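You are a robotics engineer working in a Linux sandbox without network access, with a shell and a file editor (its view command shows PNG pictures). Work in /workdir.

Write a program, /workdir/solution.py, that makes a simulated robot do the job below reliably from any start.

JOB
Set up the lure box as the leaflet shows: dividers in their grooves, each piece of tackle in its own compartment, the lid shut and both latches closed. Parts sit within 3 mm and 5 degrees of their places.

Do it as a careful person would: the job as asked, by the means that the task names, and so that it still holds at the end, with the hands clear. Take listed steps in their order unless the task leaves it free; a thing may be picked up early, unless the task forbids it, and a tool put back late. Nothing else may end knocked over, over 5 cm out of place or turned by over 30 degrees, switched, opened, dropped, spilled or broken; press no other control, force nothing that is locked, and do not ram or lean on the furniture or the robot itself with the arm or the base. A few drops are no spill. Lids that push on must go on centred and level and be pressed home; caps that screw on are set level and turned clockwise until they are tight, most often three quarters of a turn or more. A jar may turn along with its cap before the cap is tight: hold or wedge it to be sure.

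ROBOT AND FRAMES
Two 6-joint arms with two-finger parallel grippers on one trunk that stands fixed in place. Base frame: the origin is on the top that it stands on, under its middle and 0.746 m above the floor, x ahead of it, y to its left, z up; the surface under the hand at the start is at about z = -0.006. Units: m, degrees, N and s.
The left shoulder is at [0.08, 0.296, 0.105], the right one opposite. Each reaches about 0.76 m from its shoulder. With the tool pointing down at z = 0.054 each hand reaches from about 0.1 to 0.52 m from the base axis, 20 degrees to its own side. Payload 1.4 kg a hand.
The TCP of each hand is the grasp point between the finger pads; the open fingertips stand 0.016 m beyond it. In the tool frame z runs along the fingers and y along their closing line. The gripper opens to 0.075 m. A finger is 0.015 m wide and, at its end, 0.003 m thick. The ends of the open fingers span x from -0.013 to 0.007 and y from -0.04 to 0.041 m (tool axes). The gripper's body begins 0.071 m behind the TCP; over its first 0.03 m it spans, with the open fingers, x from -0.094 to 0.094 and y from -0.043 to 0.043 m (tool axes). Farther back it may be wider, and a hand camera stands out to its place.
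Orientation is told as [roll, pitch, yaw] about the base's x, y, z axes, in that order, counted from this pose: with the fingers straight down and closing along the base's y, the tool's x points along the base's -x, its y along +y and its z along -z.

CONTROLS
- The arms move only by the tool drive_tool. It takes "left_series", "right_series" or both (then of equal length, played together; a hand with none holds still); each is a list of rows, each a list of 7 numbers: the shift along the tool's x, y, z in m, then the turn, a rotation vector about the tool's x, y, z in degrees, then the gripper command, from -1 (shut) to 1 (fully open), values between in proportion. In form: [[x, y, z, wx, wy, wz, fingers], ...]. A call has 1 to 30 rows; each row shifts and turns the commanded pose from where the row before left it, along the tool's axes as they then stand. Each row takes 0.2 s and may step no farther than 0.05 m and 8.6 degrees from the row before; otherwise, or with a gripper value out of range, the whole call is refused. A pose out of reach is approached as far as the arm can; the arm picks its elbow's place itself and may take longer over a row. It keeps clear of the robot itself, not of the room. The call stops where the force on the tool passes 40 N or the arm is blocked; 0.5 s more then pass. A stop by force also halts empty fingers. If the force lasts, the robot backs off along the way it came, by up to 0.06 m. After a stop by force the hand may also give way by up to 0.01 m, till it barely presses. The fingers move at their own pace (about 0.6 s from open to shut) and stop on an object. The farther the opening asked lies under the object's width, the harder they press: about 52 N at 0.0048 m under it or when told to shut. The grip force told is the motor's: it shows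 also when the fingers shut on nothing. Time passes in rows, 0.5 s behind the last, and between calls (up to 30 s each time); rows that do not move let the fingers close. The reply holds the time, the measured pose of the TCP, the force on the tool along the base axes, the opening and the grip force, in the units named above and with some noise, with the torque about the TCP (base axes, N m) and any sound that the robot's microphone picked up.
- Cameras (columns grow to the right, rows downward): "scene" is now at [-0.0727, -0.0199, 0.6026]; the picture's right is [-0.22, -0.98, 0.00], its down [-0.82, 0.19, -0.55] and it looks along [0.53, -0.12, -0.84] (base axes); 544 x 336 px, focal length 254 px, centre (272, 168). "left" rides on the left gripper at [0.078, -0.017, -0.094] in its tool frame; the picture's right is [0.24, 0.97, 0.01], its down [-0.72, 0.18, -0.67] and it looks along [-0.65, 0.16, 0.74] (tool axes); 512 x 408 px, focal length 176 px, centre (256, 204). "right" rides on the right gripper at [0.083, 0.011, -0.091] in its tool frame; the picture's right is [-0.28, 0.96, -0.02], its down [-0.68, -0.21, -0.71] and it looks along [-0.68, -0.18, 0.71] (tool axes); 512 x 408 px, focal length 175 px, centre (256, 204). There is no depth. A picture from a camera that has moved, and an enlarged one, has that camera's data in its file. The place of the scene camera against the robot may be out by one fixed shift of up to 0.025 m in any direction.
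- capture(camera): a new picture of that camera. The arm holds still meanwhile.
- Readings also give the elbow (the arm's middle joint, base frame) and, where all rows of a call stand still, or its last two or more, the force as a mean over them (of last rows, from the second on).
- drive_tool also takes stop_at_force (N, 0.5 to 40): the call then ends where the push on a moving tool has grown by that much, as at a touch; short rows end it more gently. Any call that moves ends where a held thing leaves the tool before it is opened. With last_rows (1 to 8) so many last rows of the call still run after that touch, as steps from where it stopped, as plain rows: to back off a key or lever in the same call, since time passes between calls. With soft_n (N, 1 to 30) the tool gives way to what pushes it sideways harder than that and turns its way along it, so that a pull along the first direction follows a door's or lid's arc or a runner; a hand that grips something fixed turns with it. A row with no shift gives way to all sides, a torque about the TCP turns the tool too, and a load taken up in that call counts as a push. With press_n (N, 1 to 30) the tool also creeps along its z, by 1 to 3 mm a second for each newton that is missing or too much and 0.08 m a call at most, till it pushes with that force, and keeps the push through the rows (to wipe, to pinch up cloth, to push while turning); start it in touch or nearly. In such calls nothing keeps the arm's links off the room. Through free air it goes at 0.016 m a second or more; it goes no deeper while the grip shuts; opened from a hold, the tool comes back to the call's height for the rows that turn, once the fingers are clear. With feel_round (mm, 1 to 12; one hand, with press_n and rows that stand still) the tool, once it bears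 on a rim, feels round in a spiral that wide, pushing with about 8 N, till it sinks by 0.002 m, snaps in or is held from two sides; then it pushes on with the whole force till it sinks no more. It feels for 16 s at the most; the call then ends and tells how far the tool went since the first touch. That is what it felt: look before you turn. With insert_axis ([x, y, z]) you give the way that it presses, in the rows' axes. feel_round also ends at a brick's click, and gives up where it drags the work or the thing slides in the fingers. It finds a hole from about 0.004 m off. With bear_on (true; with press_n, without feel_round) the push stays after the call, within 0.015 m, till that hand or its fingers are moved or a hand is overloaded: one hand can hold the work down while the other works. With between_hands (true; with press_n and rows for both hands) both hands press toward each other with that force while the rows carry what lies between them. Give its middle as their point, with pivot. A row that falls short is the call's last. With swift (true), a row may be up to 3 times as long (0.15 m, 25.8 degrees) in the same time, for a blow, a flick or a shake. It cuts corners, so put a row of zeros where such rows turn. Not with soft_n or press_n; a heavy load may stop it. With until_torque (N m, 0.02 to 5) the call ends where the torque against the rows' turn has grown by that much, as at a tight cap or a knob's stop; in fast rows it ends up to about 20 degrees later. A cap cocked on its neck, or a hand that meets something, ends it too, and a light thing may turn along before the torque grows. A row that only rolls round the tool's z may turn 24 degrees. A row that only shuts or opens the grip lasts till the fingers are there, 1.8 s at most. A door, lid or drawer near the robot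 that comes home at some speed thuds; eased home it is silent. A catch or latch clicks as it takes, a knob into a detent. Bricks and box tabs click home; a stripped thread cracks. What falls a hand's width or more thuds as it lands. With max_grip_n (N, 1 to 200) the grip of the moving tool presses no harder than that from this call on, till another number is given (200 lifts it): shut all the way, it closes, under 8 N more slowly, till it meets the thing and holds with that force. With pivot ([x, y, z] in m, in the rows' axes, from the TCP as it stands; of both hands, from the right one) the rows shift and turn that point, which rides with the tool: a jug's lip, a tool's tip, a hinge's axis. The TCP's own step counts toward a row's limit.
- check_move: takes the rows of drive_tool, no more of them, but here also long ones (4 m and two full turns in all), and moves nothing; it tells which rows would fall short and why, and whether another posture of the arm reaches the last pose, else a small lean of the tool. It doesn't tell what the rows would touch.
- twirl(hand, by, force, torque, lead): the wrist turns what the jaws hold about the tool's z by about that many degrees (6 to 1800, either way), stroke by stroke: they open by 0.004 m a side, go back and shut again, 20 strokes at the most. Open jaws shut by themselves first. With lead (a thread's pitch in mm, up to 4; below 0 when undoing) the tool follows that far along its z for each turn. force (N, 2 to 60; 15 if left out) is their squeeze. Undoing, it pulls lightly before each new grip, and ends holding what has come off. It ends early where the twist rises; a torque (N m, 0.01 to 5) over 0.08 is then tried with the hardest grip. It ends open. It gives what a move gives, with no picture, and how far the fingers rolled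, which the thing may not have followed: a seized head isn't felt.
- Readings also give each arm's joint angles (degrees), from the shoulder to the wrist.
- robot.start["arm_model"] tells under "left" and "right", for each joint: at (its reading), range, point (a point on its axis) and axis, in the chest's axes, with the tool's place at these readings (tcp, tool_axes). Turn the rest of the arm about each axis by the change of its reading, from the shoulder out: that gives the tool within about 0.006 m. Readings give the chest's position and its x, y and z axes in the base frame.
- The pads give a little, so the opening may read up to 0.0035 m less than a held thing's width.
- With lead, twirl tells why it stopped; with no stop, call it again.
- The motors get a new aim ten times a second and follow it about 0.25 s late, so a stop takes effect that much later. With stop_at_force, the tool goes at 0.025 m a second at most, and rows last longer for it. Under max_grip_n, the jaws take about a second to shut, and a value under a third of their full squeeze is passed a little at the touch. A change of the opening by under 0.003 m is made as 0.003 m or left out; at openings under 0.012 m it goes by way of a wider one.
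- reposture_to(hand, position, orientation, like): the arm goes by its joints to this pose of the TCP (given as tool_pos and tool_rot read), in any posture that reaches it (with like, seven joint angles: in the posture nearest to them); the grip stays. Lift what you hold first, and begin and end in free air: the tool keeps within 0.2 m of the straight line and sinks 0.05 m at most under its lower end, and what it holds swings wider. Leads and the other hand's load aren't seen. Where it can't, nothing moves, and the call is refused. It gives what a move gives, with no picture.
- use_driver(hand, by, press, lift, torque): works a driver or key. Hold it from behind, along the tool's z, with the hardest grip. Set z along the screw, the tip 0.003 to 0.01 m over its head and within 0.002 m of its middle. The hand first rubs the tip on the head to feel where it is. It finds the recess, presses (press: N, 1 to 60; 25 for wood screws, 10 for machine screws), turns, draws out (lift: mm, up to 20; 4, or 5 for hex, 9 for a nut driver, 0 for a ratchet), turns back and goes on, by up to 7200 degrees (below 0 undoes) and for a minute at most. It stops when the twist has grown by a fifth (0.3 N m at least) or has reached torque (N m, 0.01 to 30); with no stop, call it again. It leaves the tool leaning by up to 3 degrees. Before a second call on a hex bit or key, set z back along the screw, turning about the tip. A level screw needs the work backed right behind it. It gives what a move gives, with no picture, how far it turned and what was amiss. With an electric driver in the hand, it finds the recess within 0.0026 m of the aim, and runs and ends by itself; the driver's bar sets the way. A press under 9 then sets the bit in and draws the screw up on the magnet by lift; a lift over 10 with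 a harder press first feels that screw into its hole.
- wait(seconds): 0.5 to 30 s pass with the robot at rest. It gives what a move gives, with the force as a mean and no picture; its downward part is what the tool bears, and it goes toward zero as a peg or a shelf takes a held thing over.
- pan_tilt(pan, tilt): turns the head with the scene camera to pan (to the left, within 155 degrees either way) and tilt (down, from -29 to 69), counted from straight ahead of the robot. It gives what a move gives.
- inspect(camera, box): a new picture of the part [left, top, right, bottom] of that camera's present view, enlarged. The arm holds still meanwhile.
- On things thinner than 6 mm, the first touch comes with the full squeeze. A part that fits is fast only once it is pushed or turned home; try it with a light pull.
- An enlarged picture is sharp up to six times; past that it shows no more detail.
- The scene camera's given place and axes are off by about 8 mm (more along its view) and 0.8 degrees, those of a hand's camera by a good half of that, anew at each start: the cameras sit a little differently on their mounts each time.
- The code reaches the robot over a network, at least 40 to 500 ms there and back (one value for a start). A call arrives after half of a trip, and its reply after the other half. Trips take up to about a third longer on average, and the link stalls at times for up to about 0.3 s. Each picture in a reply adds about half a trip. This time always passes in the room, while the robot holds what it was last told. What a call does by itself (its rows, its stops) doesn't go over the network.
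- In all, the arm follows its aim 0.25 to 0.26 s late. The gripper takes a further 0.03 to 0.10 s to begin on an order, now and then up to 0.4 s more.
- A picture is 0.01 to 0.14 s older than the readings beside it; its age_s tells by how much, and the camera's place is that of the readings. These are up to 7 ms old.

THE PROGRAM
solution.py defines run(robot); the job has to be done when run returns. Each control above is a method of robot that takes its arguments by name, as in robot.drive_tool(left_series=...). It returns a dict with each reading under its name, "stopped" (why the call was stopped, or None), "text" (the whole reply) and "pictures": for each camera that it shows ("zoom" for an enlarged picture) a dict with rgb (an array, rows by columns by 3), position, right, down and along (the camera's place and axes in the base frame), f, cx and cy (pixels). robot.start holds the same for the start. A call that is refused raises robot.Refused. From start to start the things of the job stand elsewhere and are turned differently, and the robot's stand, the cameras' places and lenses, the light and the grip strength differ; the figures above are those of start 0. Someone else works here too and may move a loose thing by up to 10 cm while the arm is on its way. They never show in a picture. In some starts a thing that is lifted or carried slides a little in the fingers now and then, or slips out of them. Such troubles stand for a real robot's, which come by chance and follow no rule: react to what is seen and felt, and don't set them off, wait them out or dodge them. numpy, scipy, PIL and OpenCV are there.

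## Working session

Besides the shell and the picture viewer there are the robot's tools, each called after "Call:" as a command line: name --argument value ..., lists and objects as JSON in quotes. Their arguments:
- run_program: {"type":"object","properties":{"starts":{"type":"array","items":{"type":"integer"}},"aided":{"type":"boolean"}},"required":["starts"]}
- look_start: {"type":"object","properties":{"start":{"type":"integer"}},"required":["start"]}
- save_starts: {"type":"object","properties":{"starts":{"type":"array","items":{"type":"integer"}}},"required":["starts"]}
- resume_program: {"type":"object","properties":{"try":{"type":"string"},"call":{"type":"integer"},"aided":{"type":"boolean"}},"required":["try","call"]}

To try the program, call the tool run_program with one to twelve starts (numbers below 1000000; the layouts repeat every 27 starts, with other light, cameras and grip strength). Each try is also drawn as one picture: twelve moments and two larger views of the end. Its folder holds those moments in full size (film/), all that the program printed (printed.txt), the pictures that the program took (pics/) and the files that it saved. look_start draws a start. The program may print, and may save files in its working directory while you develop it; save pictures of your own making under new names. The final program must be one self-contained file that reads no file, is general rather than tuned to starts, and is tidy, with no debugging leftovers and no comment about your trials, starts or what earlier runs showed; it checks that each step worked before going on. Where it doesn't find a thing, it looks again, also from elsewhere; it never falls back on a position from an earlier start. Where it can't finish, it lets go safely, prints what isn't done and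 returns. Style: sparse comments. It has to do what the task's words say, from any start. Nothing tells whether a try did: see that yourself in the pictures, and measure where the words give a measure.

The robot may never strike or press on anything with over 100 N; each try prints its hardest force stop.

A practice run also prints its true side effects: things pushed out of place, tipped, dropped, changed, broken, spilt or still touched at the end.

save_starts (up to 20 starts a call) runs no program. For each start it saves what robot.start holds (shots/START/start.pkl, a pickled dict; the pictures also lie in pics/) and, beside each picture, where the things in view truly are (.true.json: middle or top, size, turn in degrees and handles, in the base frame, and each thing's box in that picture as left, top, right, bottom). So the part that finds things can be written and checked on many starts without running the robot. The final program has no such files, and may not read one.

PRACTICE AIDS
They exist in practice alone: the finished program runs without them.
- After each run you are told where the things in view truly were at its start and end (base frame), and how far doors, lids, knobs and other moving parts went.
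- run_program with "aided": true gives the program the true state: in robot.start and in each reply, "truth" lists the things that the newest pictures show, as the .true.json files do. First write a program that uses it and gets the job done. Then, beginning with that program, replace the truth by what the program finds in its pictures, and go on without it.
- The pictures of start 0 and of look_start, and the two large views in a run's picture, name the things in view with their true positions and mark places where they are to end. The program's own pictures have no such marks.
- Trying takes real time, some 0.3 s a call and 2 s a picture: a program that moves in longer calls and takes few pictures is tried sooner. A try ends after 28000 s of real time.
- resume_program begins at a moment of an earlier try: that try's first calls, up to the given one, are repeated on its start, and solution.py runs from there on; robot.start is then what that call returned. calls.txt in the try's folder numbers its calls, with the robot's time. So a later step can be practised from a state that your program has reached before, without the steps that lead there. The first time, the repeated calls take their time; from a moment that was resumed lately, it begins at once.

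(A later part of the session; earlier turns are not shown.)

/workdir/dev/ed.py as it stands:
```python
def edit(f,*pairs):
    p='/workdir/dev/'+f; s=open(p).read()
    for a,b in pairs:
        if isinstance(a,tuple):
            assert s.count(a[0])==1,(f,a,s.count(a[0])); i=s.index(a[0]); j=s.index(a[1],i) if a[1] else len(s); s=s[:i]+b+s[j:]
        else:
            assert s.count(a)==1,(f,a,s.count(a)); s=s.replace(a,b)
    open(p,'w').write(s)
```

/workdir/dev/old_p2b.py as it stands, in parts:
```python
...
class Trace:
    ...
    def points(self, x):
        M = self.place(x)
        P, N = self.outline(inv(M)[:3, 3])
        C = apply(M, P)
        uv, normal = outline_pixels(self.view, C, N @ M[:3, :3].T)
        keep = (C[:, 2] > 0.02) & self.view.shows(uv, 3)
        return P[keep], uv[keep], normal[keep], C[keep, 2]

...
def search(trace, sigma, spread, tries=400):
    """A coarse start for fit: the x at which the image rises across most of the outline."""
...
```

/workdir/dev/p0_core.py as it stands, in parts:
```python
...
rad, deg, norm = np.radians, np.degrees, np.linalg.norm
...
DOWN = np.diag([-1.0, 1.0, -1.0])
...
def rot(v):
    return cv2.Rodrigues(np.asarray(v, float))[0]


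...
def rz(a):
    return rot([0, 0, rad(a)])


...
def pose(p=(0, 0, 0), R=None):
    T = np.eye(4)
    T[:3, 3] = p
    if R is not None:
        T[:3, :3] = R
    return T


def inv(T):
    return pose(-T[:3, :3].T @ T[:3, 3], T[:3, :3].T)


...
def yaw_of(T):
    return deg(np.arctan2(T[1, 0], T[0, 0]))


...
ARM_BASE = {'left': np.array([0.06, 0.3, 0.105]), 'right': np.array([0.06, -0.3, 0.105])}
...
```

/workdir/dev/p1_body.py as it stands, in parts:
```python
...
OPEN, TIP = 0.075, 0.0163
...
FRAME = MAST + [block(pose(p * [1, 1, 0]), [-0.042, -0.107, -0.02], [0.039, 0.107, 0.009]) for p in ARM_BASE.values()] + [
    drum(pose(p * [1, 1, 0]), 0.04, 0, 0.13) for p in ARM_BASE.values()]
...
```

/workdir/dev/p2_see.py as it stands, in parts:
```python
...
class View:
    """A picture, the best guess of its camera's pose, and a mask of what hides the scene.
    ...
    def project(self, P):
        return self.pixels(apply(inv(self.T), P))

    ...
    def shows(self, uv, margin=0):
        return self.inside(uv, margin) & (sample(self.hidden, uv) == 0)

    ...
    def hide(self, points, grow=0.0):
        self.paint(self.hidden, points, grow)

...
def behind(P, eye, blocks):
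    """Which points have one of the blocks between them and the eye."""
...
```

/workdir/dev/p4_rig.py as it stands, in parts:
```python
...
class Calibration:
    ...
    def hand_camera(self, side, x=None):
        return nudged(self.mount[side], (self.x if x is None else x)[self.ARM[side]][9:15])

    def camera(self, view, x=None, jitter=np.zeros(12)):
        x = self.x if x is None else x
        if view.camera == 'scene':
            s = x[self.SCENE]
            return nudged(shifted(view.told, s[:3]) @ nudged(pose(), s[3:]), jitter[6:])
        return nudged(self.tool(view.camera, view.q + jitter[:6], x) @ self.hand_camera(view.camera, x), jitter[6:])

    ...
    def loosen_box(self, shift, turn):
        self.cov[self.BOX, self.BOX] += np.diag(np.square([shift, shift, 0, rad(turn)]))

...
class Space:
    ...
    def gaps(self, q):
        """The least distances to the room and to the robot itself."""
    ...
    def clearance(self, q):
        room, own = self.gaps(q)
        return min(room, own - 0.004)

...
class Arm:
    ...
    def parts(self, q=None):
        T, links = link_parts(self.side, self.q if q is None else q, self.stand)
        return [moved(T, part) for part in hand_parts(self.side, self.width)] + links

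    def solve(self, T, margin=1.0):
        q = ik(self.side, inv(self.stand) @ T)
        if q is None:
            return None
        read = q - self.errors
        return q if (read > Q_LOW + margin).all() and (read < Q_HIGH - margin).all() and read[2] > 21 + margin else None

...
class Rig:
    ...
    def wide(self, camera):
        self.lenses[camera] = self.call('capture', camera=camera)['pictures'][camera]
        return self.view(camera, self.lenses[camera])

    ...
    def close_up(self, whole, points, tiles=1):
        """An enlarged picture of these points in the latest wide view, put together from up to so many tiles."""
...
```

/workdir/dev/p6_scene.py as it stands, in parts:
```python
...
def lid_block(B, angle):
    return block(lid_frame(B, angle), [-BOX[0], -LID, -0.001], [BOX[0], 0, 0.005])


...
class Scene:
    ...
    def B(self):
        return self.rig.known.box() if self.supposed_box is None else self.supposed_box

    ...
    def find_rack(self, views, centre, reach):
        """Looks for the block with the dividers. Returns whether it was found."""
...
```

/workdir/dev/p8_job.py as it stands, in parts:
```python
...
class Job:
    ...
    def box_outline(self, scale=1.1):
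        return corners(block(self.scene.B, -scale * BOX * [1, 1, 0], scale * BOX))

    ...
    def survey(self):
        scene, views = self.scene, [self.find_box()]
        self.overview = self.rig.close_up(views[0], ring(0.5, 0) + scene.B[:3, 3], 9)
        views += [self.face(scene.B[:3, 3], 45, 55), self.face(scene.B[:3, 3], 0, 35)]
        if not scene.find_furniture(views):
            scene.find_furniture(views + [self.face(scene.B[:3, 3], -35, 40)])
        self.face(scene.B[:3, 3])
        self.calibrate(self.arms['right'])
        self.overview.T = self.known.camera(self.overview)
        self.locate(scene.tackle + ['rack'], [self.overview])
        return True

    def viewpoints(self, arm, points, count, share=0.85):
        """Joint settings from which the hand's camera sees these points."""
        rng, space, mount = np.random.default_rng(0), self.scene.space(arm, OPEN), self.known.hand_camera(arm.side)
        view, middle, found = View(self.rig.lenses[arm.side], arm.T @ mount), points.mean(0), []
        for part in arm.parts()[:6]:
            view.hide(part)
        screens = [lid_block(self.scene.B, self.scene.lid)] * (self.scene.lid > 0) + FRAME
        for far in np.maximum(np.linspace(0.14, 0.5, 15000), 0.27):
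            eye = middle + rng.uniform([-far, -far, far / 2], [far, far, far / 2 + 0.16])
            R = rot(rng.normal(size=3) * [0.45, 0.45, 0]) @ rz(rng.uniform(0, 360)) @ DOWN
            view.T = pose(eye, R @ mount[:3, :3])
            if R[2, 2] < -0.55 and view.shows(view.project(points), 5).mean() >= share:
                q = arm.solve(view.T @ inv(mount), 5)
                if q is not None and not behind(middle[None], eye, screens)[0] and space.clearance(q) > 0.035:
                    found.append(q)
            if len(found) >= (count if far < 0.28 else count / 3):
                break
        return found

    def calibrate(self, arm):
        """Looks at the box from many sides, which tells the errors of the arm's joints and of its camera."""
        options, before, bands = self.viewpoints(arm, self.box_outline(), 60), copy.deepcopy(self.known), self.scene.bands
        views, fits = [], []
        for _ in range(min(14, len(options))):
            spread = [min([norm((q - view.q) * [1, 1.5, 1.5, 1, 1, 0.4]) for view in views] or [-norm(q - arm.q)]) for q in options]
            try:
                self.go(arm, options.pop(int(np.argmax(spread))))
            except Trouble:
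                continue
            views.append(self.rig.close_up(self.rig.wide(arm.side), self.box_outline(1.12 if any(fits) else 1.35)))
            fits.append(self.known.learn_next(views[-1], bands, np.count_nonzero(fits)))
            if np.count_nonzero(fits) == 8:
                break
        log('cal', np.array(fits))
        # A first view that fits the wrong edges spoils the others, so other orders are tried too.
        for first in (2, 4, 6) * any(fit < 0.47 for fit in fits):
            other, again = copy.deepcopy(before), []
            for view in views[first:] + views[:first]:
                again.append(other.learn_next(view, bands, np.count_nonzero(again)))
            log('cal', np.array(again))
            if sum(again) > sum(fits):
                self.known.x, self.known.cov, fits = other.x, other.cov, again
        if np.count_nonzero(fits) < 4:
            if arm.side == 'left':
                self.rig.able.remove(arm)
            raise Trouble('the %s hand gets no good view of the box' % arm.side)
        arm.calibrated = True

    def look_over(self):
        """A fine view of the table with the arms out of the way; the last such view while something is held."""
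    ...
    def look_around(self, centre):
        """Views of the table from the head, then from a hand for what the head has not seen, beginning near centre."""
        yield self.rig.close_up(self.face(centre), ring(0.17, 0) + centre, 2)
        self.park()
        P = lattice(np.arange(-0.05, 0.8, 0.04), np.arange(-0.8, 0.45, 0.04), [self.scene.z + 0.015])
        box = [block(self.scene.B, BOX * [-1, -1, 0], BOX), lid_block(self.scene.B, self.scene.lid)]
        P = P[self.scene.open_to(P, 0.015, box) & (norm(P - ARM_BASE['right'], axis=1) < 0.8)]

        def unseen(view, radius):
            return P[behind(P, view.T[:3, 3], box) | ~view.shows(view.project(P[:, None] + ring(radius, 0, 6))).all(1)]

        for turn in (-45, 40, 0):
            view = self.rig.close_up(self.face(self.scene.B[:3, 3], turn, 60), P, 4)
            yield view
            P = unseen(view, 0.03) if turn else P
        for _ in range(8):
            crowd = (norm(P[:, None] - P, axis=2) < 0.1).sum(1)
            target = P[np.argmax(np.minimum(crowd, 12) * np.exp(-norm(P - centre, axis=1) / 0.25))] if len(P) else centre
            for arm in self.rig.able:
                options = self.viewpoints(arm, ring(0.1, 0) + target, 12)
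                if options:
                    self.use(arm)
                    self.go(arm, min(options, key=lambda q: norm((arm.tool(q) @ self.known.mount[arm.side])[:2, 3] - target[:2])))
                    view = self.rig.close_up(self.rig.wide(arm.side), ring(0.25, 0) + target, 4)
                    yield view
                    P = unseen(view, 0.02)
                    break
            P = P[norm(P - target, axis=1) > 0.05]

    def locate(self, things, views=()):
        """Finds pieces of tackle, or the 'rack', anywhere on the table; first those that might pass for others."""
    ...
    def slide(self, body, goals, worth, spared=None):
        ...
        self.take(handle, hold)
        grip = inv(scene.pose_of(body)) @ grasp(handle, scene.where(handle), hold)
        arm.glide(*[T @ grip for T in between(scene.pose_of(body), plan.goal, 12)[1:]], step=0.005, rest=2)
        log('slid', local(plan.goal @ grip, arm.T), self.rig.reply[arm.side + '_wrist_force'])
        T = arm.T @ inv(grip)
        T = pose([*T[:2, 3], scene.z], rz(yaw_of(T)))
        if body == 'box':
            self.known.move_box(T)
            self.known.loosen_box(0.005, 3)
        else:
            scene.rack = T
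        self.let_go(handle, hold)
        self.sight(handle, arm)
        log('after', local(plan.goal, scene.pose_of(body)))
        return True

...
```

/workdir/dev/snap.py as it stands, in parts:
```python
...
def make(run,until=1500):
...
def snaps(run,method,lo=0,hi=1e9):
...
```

```bash
cd /workdir/dev && time python3 -c "
from snap import *
make('049_start437',790)"; sed -n 560,716p p8_job.py
```

```text
049_start437 790 790 216
            raise Trouble('the %s is not to be seen' % thing.name)
        firsts, lasts = self.ends(thing)
        legs, stop = pairs(thing, firsts, lasts), None
        merit = top(legs)
        log('plan', thing.name, top(firsts), top(lasts), merit)
        if merit < 5 and thing in scene.tackle and firsts and lasts:
            before, spots = thing.T, scene.free_spots(self.look_over())
            if thing.T is not before:
                return False
            staged = stopover(scene, thing, firsts, lasts, spots)
            log('stopover', staged[0], staged[1] and staged[2][:3, 3])
            if staged[0] > merit + 2:
                merit, legs, stop = staged
        if merit < (2 if thing.slot is None else 6) and not self.held and self.make_room(thing, firsts, lasts, merit):
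            return False
        if not legs:
            raise Trouble('the %s is out of reach' % thing.name)
        self.move_on(thing, legs, stop)
        return thing.done

    def make_room(self, thing, firsts, lasts, merit):
        """Slides the rack or the box so that the thing and its place come within reach."""
        scene = self.scene
        if thing.slot is not None:
            bodies = ['rack', 'box'] if top(firsts) < top([hold for hold in lasts if hold.arm.side == 'right']) else ['box', 'rack']

            def ease(there):
                lasts = holds(there, thing, there.B @ thing.place, True)
                return np.mean([max(-2, top(lasts and pairs(d, holds(there, d, there.where(d), False, styles_of(lasts, 20)), lasts)))
                                for d in {scene.racked[0], scene.racked[-1]}])
        else:
            bodies, boxed, bare = ['box', 'rack'], thing.seat is not None, scene.supposing('rack', None)
            asides = [(shifted(scene.B, way), 1) for way in ring(0.06, 0, 8)] + [(shifted(scene.B, [9, 9, 0]), 3)]
            styles = list(itertools.product(self.rig.able, TILTS[:3], [0], [0]) if boxed else dict.fromkeys(
                style for T, count in asides for style in styles_of(holds(bare.supposing('box', T), thing, scene.where(thing), False), count)))

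            def ease(there):
                found = {hold.arm: hold.merit for hold in reversed(styles and holds(there, thing, there.where(thing), boxed, styles))}
                return max([min(first, top(holds(there, thing, there.B @ thing.place, True, [(arm, tilt, 0, 0) for tilt in TILTS[:3]])))
                            for arm, first in found.items()], default=-np.inf)

        def worth(there, least=max(merit, ease(scene) - 2, 0) + 3):
            gained = ease(there)
            return gained if gained > least else -np.inf

        return any(self.slide(body, poses_around(scene.pose_of(body), 0.15, 0.025, range(-45, 46, 15)), worth, thing) for body in bodies)

    def put_back(self, body):
        """Slides the box or the rack back to about where it stood; the box so that its latches can be reached."""
        scene, worth = self.scene, latch_room if body == 'box' else lambda there: 10
        home = self.homes.get(body, scene.pose_of(body))

        def near(T, shift, turn):
            return norm(gap(T, home)[:2]) < shift and abs(gap(T, home)[5]) < rad(turn)

        back = near(scene.pose_of(body), 0.04, 23)
        if back and worth(scene) > 2:
            return True
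        goals = [(cost, T) for cost, T in poses_around(home, 0.028, 0.014, (-16, 0, 16)) if near(T, 0.032, 20)]
        if self.slide(body, goals, worth):
            return False
        if not back:
            raise Trouble('the way back is not free')
        return True

    def check_seats(self, things):
        """Looks at these things in the box once more, and mends what has shifted."""
        wide = self.look_into_box()
        for thing in things:
            thing.done = self.sight_seat(thing, wide, 0.0022) > thing.fair and thing.done
        for thing in things:
            self.persist(self.stow, thing)
        return True

    def shut_lid(self):
        scene = self.scene
        arm, poses = self.begin(lid_stroke, lid_styles(), CAGE, ['lid', *LATCHES])
        arm.glide(*poses[1:], step=0.008, rest=5)
        view = self.rig.wide(arm.side)
        self.known.loosen_box(0.004, 1.5)
        self.sight_lid(view)
        if scene.lid or not self.sight_box(view):
            self.find_box()
        return scene.lid == 0

    def close_latch(self, x, presses):
        scene = self.scene
        if scene.latches[x] > 14:
            arm, poses = self.begin(latch_stroke, latch_styles(x), 0, ['lid', x])
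            arm.glide(poses[1], step=0.006)
            arm.settle(poses[1], 0.001, 2)
            arm.glide(*poses[2:], step=0.004)
        else:
            arm, poses = self.begin(pinch_stroke, pinch_styles(x), PINCH, ['lid', x])
            self.pinch(arm, *poses, next(presses))
        wide = self.rig.wide(arm.side)
        if not self.sight_box(wide):
            wide = self.find_box()
        near = self.rig.close_up(wide, [[*apply(scene.B, [x, -0.098, 0.035]), 0.04]])
        return scene.sight_latch(x, near) and scene.latches[x] < 4

    def pinch(self, arm, above, on_lid, press):
        """Bears on the lid with one finger, so that the box stays put, and snaps the latch home with the other."""
        out = gap(on_lid, above)[:3]
        arm.glide(shifted(on_lid, 0.17 * out), step=0.005)
        arm.settle(shifted(on_lid, 0.11 * out), 0.001, 2)
        stopped = arm.press(on_lid, bearing(self.scene.B, on_lid), -press * UP)
        log('press', press, local(on_lid, arm.T), self.rig.reply[arm.side + '_wrist_force'])
        self.rig.sounds.clear()
        for opening in [] if stopped else np.arange(PINCH - 0.008, 0.02, -0.004):
            arm.set_fingers(opening, 45)
            log('pinch', arm.width, self.rig.reply[arm.side + '_grip_force'], self.rig.reply[arm.side + '_wrist_force'])
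            if any('click' in sound for sound in self.rig.sounds):
                break
        here = arm.T
        arm.press(here, UP, np.zeros(3))
        arm.glide(shifted(here, out - 0.003 * self.scene.B[:3, 1]), step=0.005)

    def persist(self, step, *arguments, tries=12):
        """Repeats a step till it reports success."""
        for _ in range(tries):
            try:
                if step(*arguments):
                    return
                trouble = Trouble('it did not come right in %d tries' % tries)
            except Trouble as error:
                log('TROUBLE', error)
                trouble = error
        raise trouble

    def can_do_without(self, step):
        """Whether the job goes on after this step has failed, as nothing is missing from the box for it."""
        return step in (self.stow, self.check_seats, self.put_back) and all(
            t.seat is not None and norm(gap(t.seat, t.place)[:3]) < 0.02 for t in self.begun)

    def withdraw(self):
        """Returns what is still held to where it was taken from, and moves the hands clear."""
        if self.held:
            self.set_down(self.held, self.hold, self.origin)
        self.park()
        return True

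    def steps(self):
        yield 'raise the arms', self.raise_arms
        yield 'find the box and the parts', self.survey
        for k, groove in enumerate(GROOVES, 1):
            yield 'fit divider %d' % k, self.fit_divider, groove
        yield 'check the dividers', self.check_seats, self.scene.dividers
        for thing in self.scene.tackle:
            yield 'stow the ' + thing.name, self.stow, thing
        tidying = [('put the box back', self.put_back, 'box'), ('put the divider block back', self.put_back, 'rack')]
        yield from tidying
        yield 'check the filled box', self.check_seats, self.scene.dividers + self.scene.tackle
        yield from tidying
        yield 'shut the lid', self.shut_lid
        for side, x in zip(('left', 'right'), LATCHES):
            yield 'close the %s latch' % side, self.close_latch, x, itertools.chain((18, 25), itertools.repeat(31))
real	3m1.362s
user	3m1.139s
sys	0m1.269s
```

```bash
cd /workdir/dev && cat > k39.py <<'E'
from snap import *
import time,collections
for i,job,a in list(snaps('049_start437','stow',534,534))[:1]+list(snaps('049_start437','stow',783,783))[:1]:
    self=job; arm=job.arms['left']; points=job.box_outline()
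    print(i,job.scene.B[:3,3].round(3),yaw_of(job.scene.B),[(f[0][:2,3].round(2),round(yaw_of(f[0]))) for f in job.scene.furniture])
    job.arms['right'].q=job.arms['right'].parked
    for share in (.85,.7,.55):
        t=time.time(); o=job.viewpoints(arm,points,60,share); print(share,len(o),round(time.time()-t,1), np.ptp(o,axis=0).round() if o else '')
E
python3 k39.py; grep -n "class Arm" -A40 p4_rig.py | head -70; grep -n "able" p*.py | grep -v "table\|movable"
```

```text
534 [ 0.235  0.064 -0.004] 84.38235498617836 [(array([0.66, 0.86]), -11), (array([0.7 , 0.11]), -31), (array([0.73, 0.16]), -31)]
185:class Arm:
186-    """One arm. Poses and joint angles are true ones; the errors of the readings and the friction are made up for."""
187-
188-    PLAY = np.array([0.18, 0.05, 0.0, 0.03, 0.08, 0.05])
189-    STIFFNESS = rad([80, 80, 80, 10, 10, 10])
190-    adrift, trail = False, []  #D
191-
192-    def __init__(self, rig, side):
193-        self.rig, self.side = rig, side
194-        self.command = read_pose(rig.reply, side)
195-        self.read = read_joints(rig.reply, side)
196-        self.aim, self.links, self.sense = self.read.copy(), self.read.copy(), np.zeros(6)
197-        self.opening, self.calibrated, self.adrift, self.refused, self.shunned, self.trail = OPEN, False, False, None, [], []
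198-        self.parked = np.array([-125.0, 0, 65, 75, 0, 0] if side == 'right' else [self.read[0], *RAISED])
199-        self.update(self.read)
200-
201-    def update(self, read):
202-        self.read, self.width = read, self.rig.reply[self.side + '_gripper_width']
203-        self.links = np.clip(self.links, read - self.PLAY, read + self.PLAY)
204-
205-    @property
206-    def q(self):
207-        return self.links + self.rig.known.joint_errors(self.side, weight_torques(self.side, self.links))
208-
209-    @property
210-    def errors(self):
211-        return self.rig.known.joint_errors(self.side, np.array([0, 8, 5.5, 0.1, 0, 0]))
212-
213-    @property
214-    def stand(self):
215-        return self.rig.known.stand(self.side)
216-
217-    @property
218-    def T(self):
219-        return self.tool(self.q)
220-
221-    @property
222-    def other(self):
223-        return self.rig.arms['left' if self.side == 'right' else 'right']
224-
225-    def tool(self, q):
p4_rig.py:383:        self.able, self.sounds = list(self.arms.values()), []
p7_plan.py:65:    styles = styles or list(itertools.product(scene.rig.able, TILTS, thing.leans, thing.shifts[:1 if boxed else None]))
p7_plan.py:230:    for arm in scene.rig.able:
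p8_job.py:145:                self.rig.able.remove(arm)
p8_job.py:187:            for arm in self.rig.able:
p8_job.py:593:            styles = list(itertools.product(self.rig.able, TILTS[:3], [0], [0]) if boxed else dict.fromkeys(Traceback (most recent call last):
  File "/workdir/dev/k39.py", line 6, in <module>
    job.arms['right'].q=job.arms['right'].parked
    ^^^^^^^^^^^^^^^^^^^
AttributeError: property 'q' of 'Arm' object has no setter
```

```bash
cd /workdir/dev && cat > k39.py <<'E'
from snap import *
import time,collections
for i,job,a in list(snaps('049_start437','stow',534,534))[:1]+list(snaps('049_start437','stow',783,783))[:1]:
    self=job; arm=job.arms['left']; points=job.box_outline()
    print(i,job.scene.B[:3,3].round(3),yaw_of(job.scene.B))
    r=job.arms['right']; r.links=r.parked.copy()
    for share in (.85,.7,.55):
        t=time.time(); o=job.viewpoints(arm,points,60,share); print(share,len(o),round(time.time()-t,1), np.ptp(o,axis=0).round() if o else '')
    rng, space, mount = np.random.default_rng(0), self.scene.space(arm, OPEN), self.known.hand_camera(arm.side)
    view, middle, found = View(self.rig.lenses[arm.side], arm.T @ mount), points.mean(0), []
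    for part in arm.parts()[:6]: view.hide(part)
    screens = [lid_block(self.scene.B, self.scene.lid)] * (self.scene.lid > 0) + FRAME
    C=collections.Counter(); cl=[]
    for far in np.maximum(np.linspace(0.14, 0.5, 15000), 0.27):
        eye = middle + rng.uniform([-far, -far, far / 2], [far, far, far / 2 + 0.16])
        R = rot(rng.normal(size=3) * [0.45, 0.45, 0]) @ rz(rng.uniform(0, 360)) @ DOWN
        view.T = pose(eye, R @ mount[:3, :3])
        if R[2, 2] < -0.55 and view.shows(view.project(points), 5).mean() >= .85:
            q = arm.solve(view.T @ inv(mount), 5)
            if q is None: C['ik']+=1
            elif behind(middle[None], eye, screens)[0]: C['behind']+=1
            else: cl.append(space.clearance(q)); last=q
    print(C,len(cl),np.percentile(cl,[10,50,90,99,100]).round(3),space.gaps(last),last.round())
E
python3 k39.py; grep -n "class Space" -A45 p4_rig.py
```

```text
534 [ 0.235  0.064 -0.004] 84.38235498617836
0.85 1 1.0 [0. 0. 0. 0. 0. 0.]
0.7 6 1.2 [ 35.  45.  16.  13.  42. 183.]
0.55 7 1.3 [ 40.  45.  16.  13.  42. 183.]
Counter({'ik': 913, 'behind': 3}) 62 [-0.013  0.008  0.032  0.035  0.036] (np.float64(0.024694854260982776), 0.05) [-77. -11. 112.  71. -31.  84.]
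783 [ 0.243  0.042 -0.004] 97.37287464933392
0.85 20 0.5 [ 82.  57.  69.  37.  80. 212.]
0.7 50 0.5 [ 92.  90.  76.  42.  84. 213.]
0.55 60 0.5 [ 92.  90.  90.  48. 101. 222.]
Counter({'ik': 916, 'behind': 3}) 65 [-0.012  0.029  0.045  0.045  0.045] (0.045000000000000005, 0.05) [-76.  -7. 109.  70. -30.  86.]
95:class Space:
96-    """Where one arm is free to be, with its fingers opened to width and a load (balls in the tool's frame).
97-
98-    Fingers and load may come nearer to the table, at the height floor, by dip.
99-    """
100-
101-    frame, travel = Solids(FRAME), np.array([0.01, 0.01, 0.008, 0.005, 0.004, 0.0025])
102-
103-    def __init__(self, arm, blocks, floor, width, load=None, dip=0.0):
104-        self.side, self.stand, self.errors, self.shunned, self.solids = arm.side, arm.stand, arm.errors, arm.shunned, Solids(blocks)
105-        parts = hand_parts(arm.side, width)
106-        tips = np.vstack(parts[:2] + ([] if load is None else [load]))
107-        self.hand = np.vstack([tips] + parts[2:4] + [p + [0, 0, 0, 0.002] for p in parts[4:]])
108-        self.floor = floor - dip * (np.arange(len(self.hand) + 3) < len(tips))
109-
110-    def gaps(self, q):
111-        """The least distances to the room and to the robot itself."""
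112-        T, (wrist, forearm, upper) = link_parts(self.side, q, self.stand)
113-        hand = np.vstack([moved(T, self.hand), wrist + [0, 0, 0, 0.005]])
114-        room = min((hand[:, 2] - hand[:, 3] - self.floor).min(), self.solids.clearance(hand))
115-        if room < -0.003:
116-            return room, 0.0
117-        own = min(1.5 * guard_gap(self.side, q - self.errors) + 0.002, self.frame.clearance(hand))
118-        for far in [norm((q - shunned) * self.travel) for shunned in self.shunned]:
119-            own = min(own - 0.003 * (far < 0.04), 0.4 * far - 0.004)
120-        return min(room, self.solids.clearance(np.vstack([forearm, upper[1:]])) - 0.005), own
121-
122-    def clearance(self, q):
123-        room, own = self.gaps(q)
124-        return min(room, own - 0.004)
125-
126-    def passes(self, a, b, need):
127-        """Whether the straight way between two joint settings keeps need(q) clear."""
128-        length, s = np.abs(b - a) @ self.travel + 1e-9, 0.0
129-        while s < length:
130-            q = a + (b - a) * s / length
131-            room = self.clearance(q)
132-            if room < need(q):
133-                return False
134-            s += max(0.008, room)
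135-        return True
136-
137-    def route(self, a, b, margin, trail=()):
138-        """Joint waypoints from a to b, or None. The way may be tighter near its ends and back along the trail that led to a."""
139-        if self.gaps(b)[1] < -0.003:
140-            return None
```

```bash
cd /workdir/dev && python3 - <<'E'
from ed import edit
edit('p8_job.py',("        for far in np.maximum(np.linspace(0.14, 0.5, 15000), 0.27):","        for room, far in itertools.product((0.035, 0.02), np.maximum(np.linspace(0.14, 0.5, 15000), 0.27)):"),
("space.clearance(q) > 0.035:","space.clearance(q) > room:"),
("""            self.known.loosen_box(0.005, 3)
""","""            self.known.loosen_box(0.005, 3)
            self.rig.able = list(self.arms.values())
"""),
("""        self.calibrate(self.arms['right'])
        self.overview.T = self.known.camera(self.overview)
        self.locate(scene.tackle + ['rack'], [self.overview])
        return True
""","""        glances = self.calibrate(self.arms['right'])
        self.overview.T = self.known.camera(self.overview)
        self.locate(scene.tackle + ['rack'], [self.overview])
        for view in glances:
            if scene.rack is None:
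                view.T = self.known.camera(view)
                scene.find_rack([view], scene.B[:3, 3], 0.65)
        return True
"""),
('''which tells the errors of the arm's joints and of its camera."""''','''which tells the errors of the arm's joints and of its camera. Returns the views."""'''),
("        views, fits = [], []\n        for _ in range(min(14","        glances, views, fits = [], [], []\n        for _ in range(min(14"),
("            views.append(self.rig.close_up(self.rig.wide(arm.side), self.box_outline(1.12","            glances.append(self.rig.wide(arm.side))\n            views.append(self.rig.close_up(glances[-1], self.box_outline(1.12"),
("        arm.calibrated = True\n","        arm.calibrated = True\n        return glances\n"),
("np.arange(-0.8, 0.45, 0.04), [self.scene.z + 0.015])","np.arange(-1, 0.45, 0.04), [self.scene.z + 0.015])"),
("(norm(P - ARM_BASE['right'], axis=1) < 0.8)]","(norm(P - ARM_BASE['right'], axis=1) < 0.8) & (norm(P - self.scene.B[:3, 3], axis=1) < 0.7)]"))
E
python3 k39.py | grep -v Counter; sed -n 345,449p ../runs/049_start437/out.txt | grep -v "box \(right\|scene\)\|down\|sight\|hover\|gripped\|keeled\|found\|near" | cut -c1-130
```

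```text
534 [ 0.235  0.064 -0.004] 84.38235498617836
0.85 20 1.6 [ 80.  60.  42.  30.  90. 194.]
0.7 47 1.6 [ 96. 100.  80.  44.  92. 222.]
0.55 60 1.8 [ 96. 100.  80.  44.  92. 223.]
783 [ 0.243  0.042 -0.004] 97.37287464933392
0.85 20 0.5 [ 82.  57.  69.  37.  80. 212.]
0.7 50 0.5 [ 92.  90.  76.  42.  84. 213.]
0.55 60 0.5 [ 92.  90.  90.  48. 101. 222.]
560 926 go right [63. 60. 27. 79.  5. 23.] 4 None
565 926 held 0.481 [-1.   0.7  2.5  0.  -0.  -0. ] 
577 941 set [0.375 0.085 0.598]
582 946 seat leader spool 0.361 [ 2.7 -1.6  0.1  0.   0.  -0. ] 
582 946 plan leader spool 5.357 2.683 -inf
584 958 go right [-125.    0.   65.   75.    0.    0.] 22 None
590 959 stopover 4.598 [ 0.42  -0.36  -0.004]
592 970 go right [65. 55. 36. 76. 17. 54.] 2 None
594 970 seat leader spool 0.242 [ 1.8 -2.2  0.   0.   0.   0. ] 
594 970 TROUBLE the leader spool is not where it was
595 973 go right [ 38.  13.  92.  65. -29.  44.] 2 None
601 973 seat leader spool 0.422 [ 2.8 -1.9  0.   0.   0.   0. ] 
601 973 plan leader spool 3.546 2.950 -inf
603 983 go right [-125.    0.   65.   75.    0.    0.] 2 None
609 984 stopover 4.663 [ 0.42  -0.36  -0.004]
611 995 go right [65. 55. 37. 75. 17. 53.] 2 None
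613 995 seat leader spool 0.253 [ 2.8 -1.   0.1  0.   0.   0. ] 
613 995 take leader spool 3.546 right (-22, 0, 0, 285) 5.238 moved [-0.6 -1.1  0.1  0.   0.  -0.2] 
621 1011 go right [ -9.  13. 106.  40.  -3.  -8.] 12 None
623 1011 held 0.483 [-2.1  0.3  0.5 -0.  -0.   0. ] 
626 1020 plan leader spool 14.000 2.965 4.616
627 1026 go right [-125.    0.   65.   75.    0.    0.] 2 None
633 1027 stopover 5.835 [ 0.36  -0.26  -0.004]
634 1033 go right [-8. 19. 97. 50. -2. -8.] 2 None
636 1033 take leader spool 13.550 right (-15, 0, 0, 0) 13.550 moved [ 0.9 -0.5  0.1  0.   0.   0. ] 
639 1035 take leader spool 13.550 right (-15, 0, 0, 0) 13.550 moved [ 0.2  0.9 -0.1  0.   0.   0. ] 
648 1054 go right [62. 60. 27. 80.  5. 23.] 15 None
653 1054 held 0.528 [-2.1  2.5  2.7  0.  -0.   0. ] 
671 1075 set [0.553 1.027 1.319]
676 1079 seat leader spool 0.368 [ 3.8 -0.6  0.   0.   0.   0. ] 
676 1079 plan leader spool 5.930 2.501 -inf
678 1092 go right [-125.    0.   65.   75.    0.    0.] 22 None
684 1093 stopover 4.481 [ 0.42  -0.36  -0.004]
686 1105 go right [64. 51. 45. 67. 13. 37.] 18 None
688 1105 seat leader spool 0.345 [ 3.7 -0.3  0.1  0.   0.  -0. ] 
688 1105 take leader spool 5.930 right (-22, 0, 0, 300) 6.074 moved [-0.9 -1.6  0.   0.   0.  -0.2] 
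695 1123 go right [ -9.  13. 106.  40.  -3.  -8.] 12 None
697 1123 held 0.499 [-0.6  0.2  0.  -0.   0.  -0. ] 
700 1132 plan leader spool 14.000 2.559 4.170
701 1138 go right [-125.    0.   65.   75.    0.    0.] 2 None
707 1139 stopover 5.433 [ 0.36  -0.26  -0.004]
708 1146 go right [-8. 19. 97. 50. -2. -8.] 2 None
710 1146 take leader spool 13.550 right (-15, 0, 0, 0) 13.550 moved [ 0.  -0.4  0.1  0.   0.   0. ] 
713 1148 take leader spool 13.550 right (-15, 0, 0, 0) 13.550 moved [ 0.2  0.4 -0.   0.   0.   0. ] 
720 1165 go right [62. 61. 25. 80.  5. 22.] 15 None
725 1165 held 0.546 [-2.4  2.8  1.5  0.   0.  -0. ] 
743 1190 set [-1.362  0.498  5.009]
748 1194 seat leader spool 0.379 [ 1.7 -1.9  0.   0.   0.  -0. ] 
748 1194 plan leader spool 2.550 -inf -inf
750 1206 go right [-125.    0.   65.   75.    0.    0.] 23 None
756 1207 SLIDE box 3.422 [-24.9  -2.5   0.    0.    0.   15. ] (-8, 0, 0, 0) 16.787 []
758 1222 go right [ 62.  30.  73.  70.  -4. -22.] 2 None
759 1222 take box 16.787 right (-8, 0, 0, 0) 13.760 moved [-0.2 -1.7 -0.   0.   0.  -0.4] 
764 1232 slid [-2.8 -0.5  1.5  0.1 -0.6  1.4] [3.1, 7.8, 0.0]
767 1235 after [ 3.2 -1.1 -0.   0.   0.  -2. ]
767 1235 plan leader spool 4.594 7.315 5.785
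768 1239 go right [63. 56. 35. 81. 12. 55.] 2 None
770 1239 seat leader spool 0.357 [ 1.5 -1.3  0.1  0.   0.   0. ] 
770 1239 take leader spool 4.594 right (-15, 0, 0, 270) 5.061 moved [-0.2  0.6  0.   0.   0.   0.2] 
779 1252 set [-1.099 -0.249 -0.65 ]
783 1255 seat leader spool 0.369 [-0.7 -1.4  0.1  0.   0.   0. ] 
783 1255 == stow the orange crankbait
```

```bash
cd /workdir && ls runs/049_start440 && cat > dev/fin.sh <<'E'
#!/bin/sh
# fin.sh RUN: the last look at each part
for d in /workdir/runs/$1_*; do echo "${d##*start} $(sed -n '/== check the filled/,$p' $d/out.txt | grep ' seat \|rolled\|keeled' | python3 -c "
import sys,re
o=[]
for l in sys.stdin:
    m=re.search(r'seat (.*) (\S+) \[(.*)\]',l)
    if m:
        v=[float(x) for x in m[3].split()]
        if 'divider' not in m[1] or max(map(abs,v))>1.5: o.append('%s %.2f:%.1f/%.0f'%(''.join(w[0] for w in m[1].split()),float(m[2]),(v[0]**2+v[1]**2)**.5,max(map(abs,v[3:]))))
    else: o.append(l.split()[2][:1].upper())
print(' '.join(o).replace(' 0.',' .'))")"; done
E
sh dev/fin.sh 049; grep -n "TROUBLE\|SHORT" runs/049_start44[01]/out.txt | cut -c1-170
```

```text
calls.txt
film
film.png
log.pkl
out.txt
pics
printed.txt
solution.py
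437 
438 rb .67:0.6/0 sst .68:0.4/0 yb .59:1.2/0 st .66:0.4/0 ls .51:0.5/0 oc .53:1.7/1 bc .54:0.9/0 wc .57:0.5/1
439 d .61:0.7/0 d .52:1.2/0 rb .60:1.7/0 sst .56:1.4/0 yb .59:0.3/0 st .55:0.8/0 ls .43:0.1/0 oc .50:0.7/1 bc .52:0.4/0 wc .58:1.2/0
440 d .55:0.4/0 d .63:0.1/0 d .47:0.2/0 rb .66:0.9/0 sst .65:0.7/0 yb .59:1.7/0 st .55:2.3/0 ls .41:1.1/0 oc .55:0.3/1 bc .56:1.2/0 wc .52:1.0/0
441 d .66:0.3/1 rb .68:1.7/0 sst .63:0.8/0 yb .65:1.0/0 st .43:0.6/0 ls .38:2.0/0 oc .54:1.8/0 bc .50:3.3/1 wc .52:1.5/0
442 d .48:0.1/0 d .79:0.6/0 d .71:0.3/1 rb .60:1.5/0 sst .67:0.2/0 yb .65:1.6/0 st .62:1.2/0 ls .37:0.9/0 oc .50:1.6/2 bc .41:0.8/0 wc .41:0.9/1
443 d .60:0.2/1 rb .69:0.8/0 sst .68:0.9/0 yb .57:1.3/0 st .68:1.3/0 ls .38:4.0/0 oc .43:1.8/0 bc .45:1.6/0 wc .45:1.3/0 ls .39:2.8/0 ls .41:0.9/0
444 d .63:0.3/0 d .72:0.1/1 rb .64:1.3/0 sst .61:1.4/0 yb .59:1.0/0 st .45:1.2/0 ls .35:1.2/0 oc .48:1.0/2 bc .47:0.8/1 wc .47:1.1/0
445 
runs/049_start440/out.txt:199:298 512 TROUBLE the yellow bobber is not where it was
runs/049_start440/out.txt:207:308 534 TROUBLE the yellow bobber is not where it was
runs/049_start440/out.txt:321:532 958 TROUBLE the fingers did not get hold of the leader spool
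runs/049_start440/out.txt:330:546 988 TROUBLE the leader spool is not where it was
runs/049_start440/out.txt:340:569 1065 SHORT arm can: row 1 (row 1: the arm can't take that pose from this posture; short by 0.0 m and 3.0
runs/049_start441/out.txt:105:137 249 TROUBLE the divider is not where it was
runs/049_start441/out.txt:223:324 650 TROUBLE the red bobber is not where it was
runs/049_start441/out.txt:232:341 700 TROUBLE the fingers did not get hold of the box
runs/049_start441/out.txt:241:361 756 TROUBLE the fingers did not get hold of the box
```

```bash
cd /workdir && grep -n " seat \|SLIDE\|slid\|==" runs/049_start441/out.txt | sed -n '/stow the red/,$p' | cut -c1-130; sed -n 223,243p runs/049_start441/out.txt | cut -c1-150
```

```text
176:225 410 == stow the red bobber
180:232 431 SLIDE box 0.573 [-13.5 -54.2   0.    0.    0.  -15. ] (0, 0, 0, 0) 17.080 ['blue crankbait']
193:260 514 slid [ 3.   1.5  0.9 -0.3  0.6 -0.7] [5.7, 2.9, -0.6]
227:331 664 SLIDE box 6.728 [-78.4  10.4   0.    0.    0.   15. ] (0, 0, 0, 0) 17.080 []
236:351 721 SLIDE box 7.093 [-78.4  10.3   0.    0.    0.    0. ] (0, 0, 0, 180) 17.080 []
245:371 776 SLIDE box 7.093 [-78.4  10.3   0.    0.    0.    0. ] (-8, 0, 0, 0) 16.787 []
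250:379 809 slid [-7.5 -0.4  0.5  0.5 -1.3  0.3] [2.1, -8.7, 1.3]
298:443 927 seat red bobber 0.472 [-2.9 -0.   0.   0.   0.  -0. ] 
303:448 947 seat red bobber 0.610 [-2.1  0.5  0.   0.   0.   0. ] 
309:461 966 seat red bobber 0.504 [ 2.5 -0.2  0.   0.   0.   0. ] 
314:466 986 seat red bobber 0.602 [ 1.8 -0.3  0.   0.   0.   0. ] 
320:480 1006 seat red bobber 0.485 [-1.7  0.5  0.   0.   0.   0. ] 
325:485 1026 seat red bobber 0.591 [-0.9  0.7  0.   0.   0.  -0. ] 
327:485 1026 == stow the split shot tub
351:522 1092 seat split shot tub 0.542 [-0.4 -0.8 -0.1  0.   0.   0. ] 
352:522 1092 == stow the yellow bobber
383:585 1233 seat yellow bobber 0.553 [ 1.4 -0.4  0.1  0.   0.  -0. ] 
384:585 1233 == stow the swivel tub
404:623 1295 seat swivel tub 0.552 [-1.7  0.4 -0.1  0.   0.  -0. ] 
409:628 1312 seat swivel tub 0.498 [-0.3  0.6 -0.1  0.   0.  -0. ] 
411:628 1312 == stow the leader spool
437:670 1382 seat leader spool 0.424 [ 0.7  1.2  0.1  0.   0.  -0. ] 
438:670 1382 == stow the orange crankbait
457:709 1444 seat orange crankbait 0.390 [-2.7  1.1  0.   0.   0.   0.5] 
461:712 1448 seat orange crankbait 0.447 [-1.5  0.7 -0.   0.   0.   0. ] 
467:726 1469 seat orange crankbait 0.460 [ 1.6  0.5 -0.   0.   0.  -0.5] 
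468:726 1469 == stow the blue crankbait
487:761 1539 seat blue crankbait 0.477 [-1.6  1.3  0.   0.   0.  -0.1] 
491:764 1542 seat blue crankbait 0.463 [-1.6  1.2  0.   0.   0.   0.1] 
497:777 1562 seat blue crankbait 0.465 [ 1.4 -1.2  0.   0.   0.   1.2] 
501:780 1566 seat blue crankbait 0.486 [ 1.6 -1.3 -0.   0.   0.   1.2] 
507:795 1588 seat blue crankbait 0.464 [ 0.1 -0.2  0.   0.   0.   1.1] 
508:795 1588 == stow the white crankbait
539:867 1722 seat white crankbait 0.473 [-0.5 -0.7  0.   0.   0.   0.4] 
540:867 1722 == put the box back
542:875 1738 SLIDE box 9.406 [62.2 64.5  0.   0.   0.  15.3] (0, 0, 0, 180) 17.080 []
547:884 1778 slid [-2.8  3.3  0.8 -0.7 -0.6  0.8] [-4.9, -4.5, 0.0]
550:887 1782 == put the divider block back
551:887 1782 == check the filled box
554:891 1792 seat divider 0.688 [ 0.   0.2  1.2 -0.1 -0.  -0. ] 
555:892 1792 seat divider 0.658 [-0.  -0.3  1.9 -0.8  0.2 -0.3] 
556:893 1792 seat divider 0.731 [-0.1 -0.1  1.3 -0.6  0.1 -0. ] 
557:894 1792 seat divider 0.609 [-0.6 -0.2  0.7 -0.5  0.1  0.2] 
558:895 1792 seat divider 0.734 [ 0.1  0.3  0.4 -0.2 -0.1 -0.4] 
559:896 1792 seat divider 0.591 [ 0.3 -0.3  0.4 -0.6  0.3 -0.3] 
560:897 1792 seat red bobber 0.678 [-1.5  0.7  0.   0.   0.   0. ] 
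561:898 1792 seat split shot tub 0.629 [ 0.2 -0.8 -0.1  0.   0.   0. ] 
562:899 1792 seat yellow bobber 0.646 [-0.9 -0.5  0.   0.   0.  -0. ] 
563:900 1792 seat swivel tub 0.430 [-0.5  0.4 -0.1  0.   0.   0. ] 
564:901 1792 seat leader spool 0.378 [ 1.7  1.   0.1  0.   0.  -0. ] 
565:902 1792 seat orange crankbait 0.544 [ 1.7  0.7  0.   0.   0.  -0.5] 
566:903 1792 seat blue crankbait 0.504 [3.2 0.6 0.  0.  0.  1.3] 
567:904 1792 seat white crankbait 0.523 [ 1.4 -0.6 -0.   0.   0.   0.1] 
568:904 1792 == put the box back
569:904 1792 == put the divider block back
570:904 1792 == shut the lid
578:911 1838 == close the left latch
597:941 1904 == close the right latch
614:964 1958 == move the hands clear
324 650 TROUBLE the red bobber is not where it was
324 650 plan red bobber -inf 10.914 -inf
325 663 go left [-12. -15.  70.  70.   0.   0.] 9 None
331 664 found yellow bobber [ 0.627 -0.213 -0.002] 0.000 1.000 0.541
331 664 SLIDE box 6.728 [-78.4  10.4   0.    0.    0.   15. ] (0, 0, 0, 0) 17.080 []
333 688 go right [ 40.  -3. 113.  70.  -1. 104.] 2 None
334 688 box right 0.568 0.566 [-0.3 -0.2 -0.   0.   0.  -0. ]
334 688 take box 17.080 right (0, 0, 0, 0) 14.000 moved [-0.3 -0.2 -0.   0.   0.  -0. ] 
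338 695 gripped None 0.007 9.000 [0.3, -1.5, 13.5]
341 700 TROUBLE the fingers did not get hold of the box
341 700 plan red bobber -inf 10.914 -inf
343 717 go right [-125.    0.   65.   75.    0.    0.] 2 None
345 719 go right [-125.    0.   65.   75.    0.    0.] 2 None
351 721 SLIDE box 7.093 [-78.4  10.3   0.    0.    0.    0. ] (0, 0, 0, 180) 17.080 []
353 743 go right [ 57.   4. 106.  70.  -1. -59.] 2 None
354 743 box right 0.574 0.574 [-0.1  0.1 -0.   0.   0.  -0.1]
354 743 take box 17.080 right (0, 0, 0, 180) 14.000 moved [-0.1  0.1 -0.   0.   0.  -0.1] 
358 750 gripped None 0.007 9.000 [-4.0, 1.9, 14.1]
361 756 TROUBLE the fingers did not get hold of the box
361 756 plan red bobber -inf 10.914 -inf
363 772 go right [-125.    0.   65.   75.    0.    0.] 2 None
```

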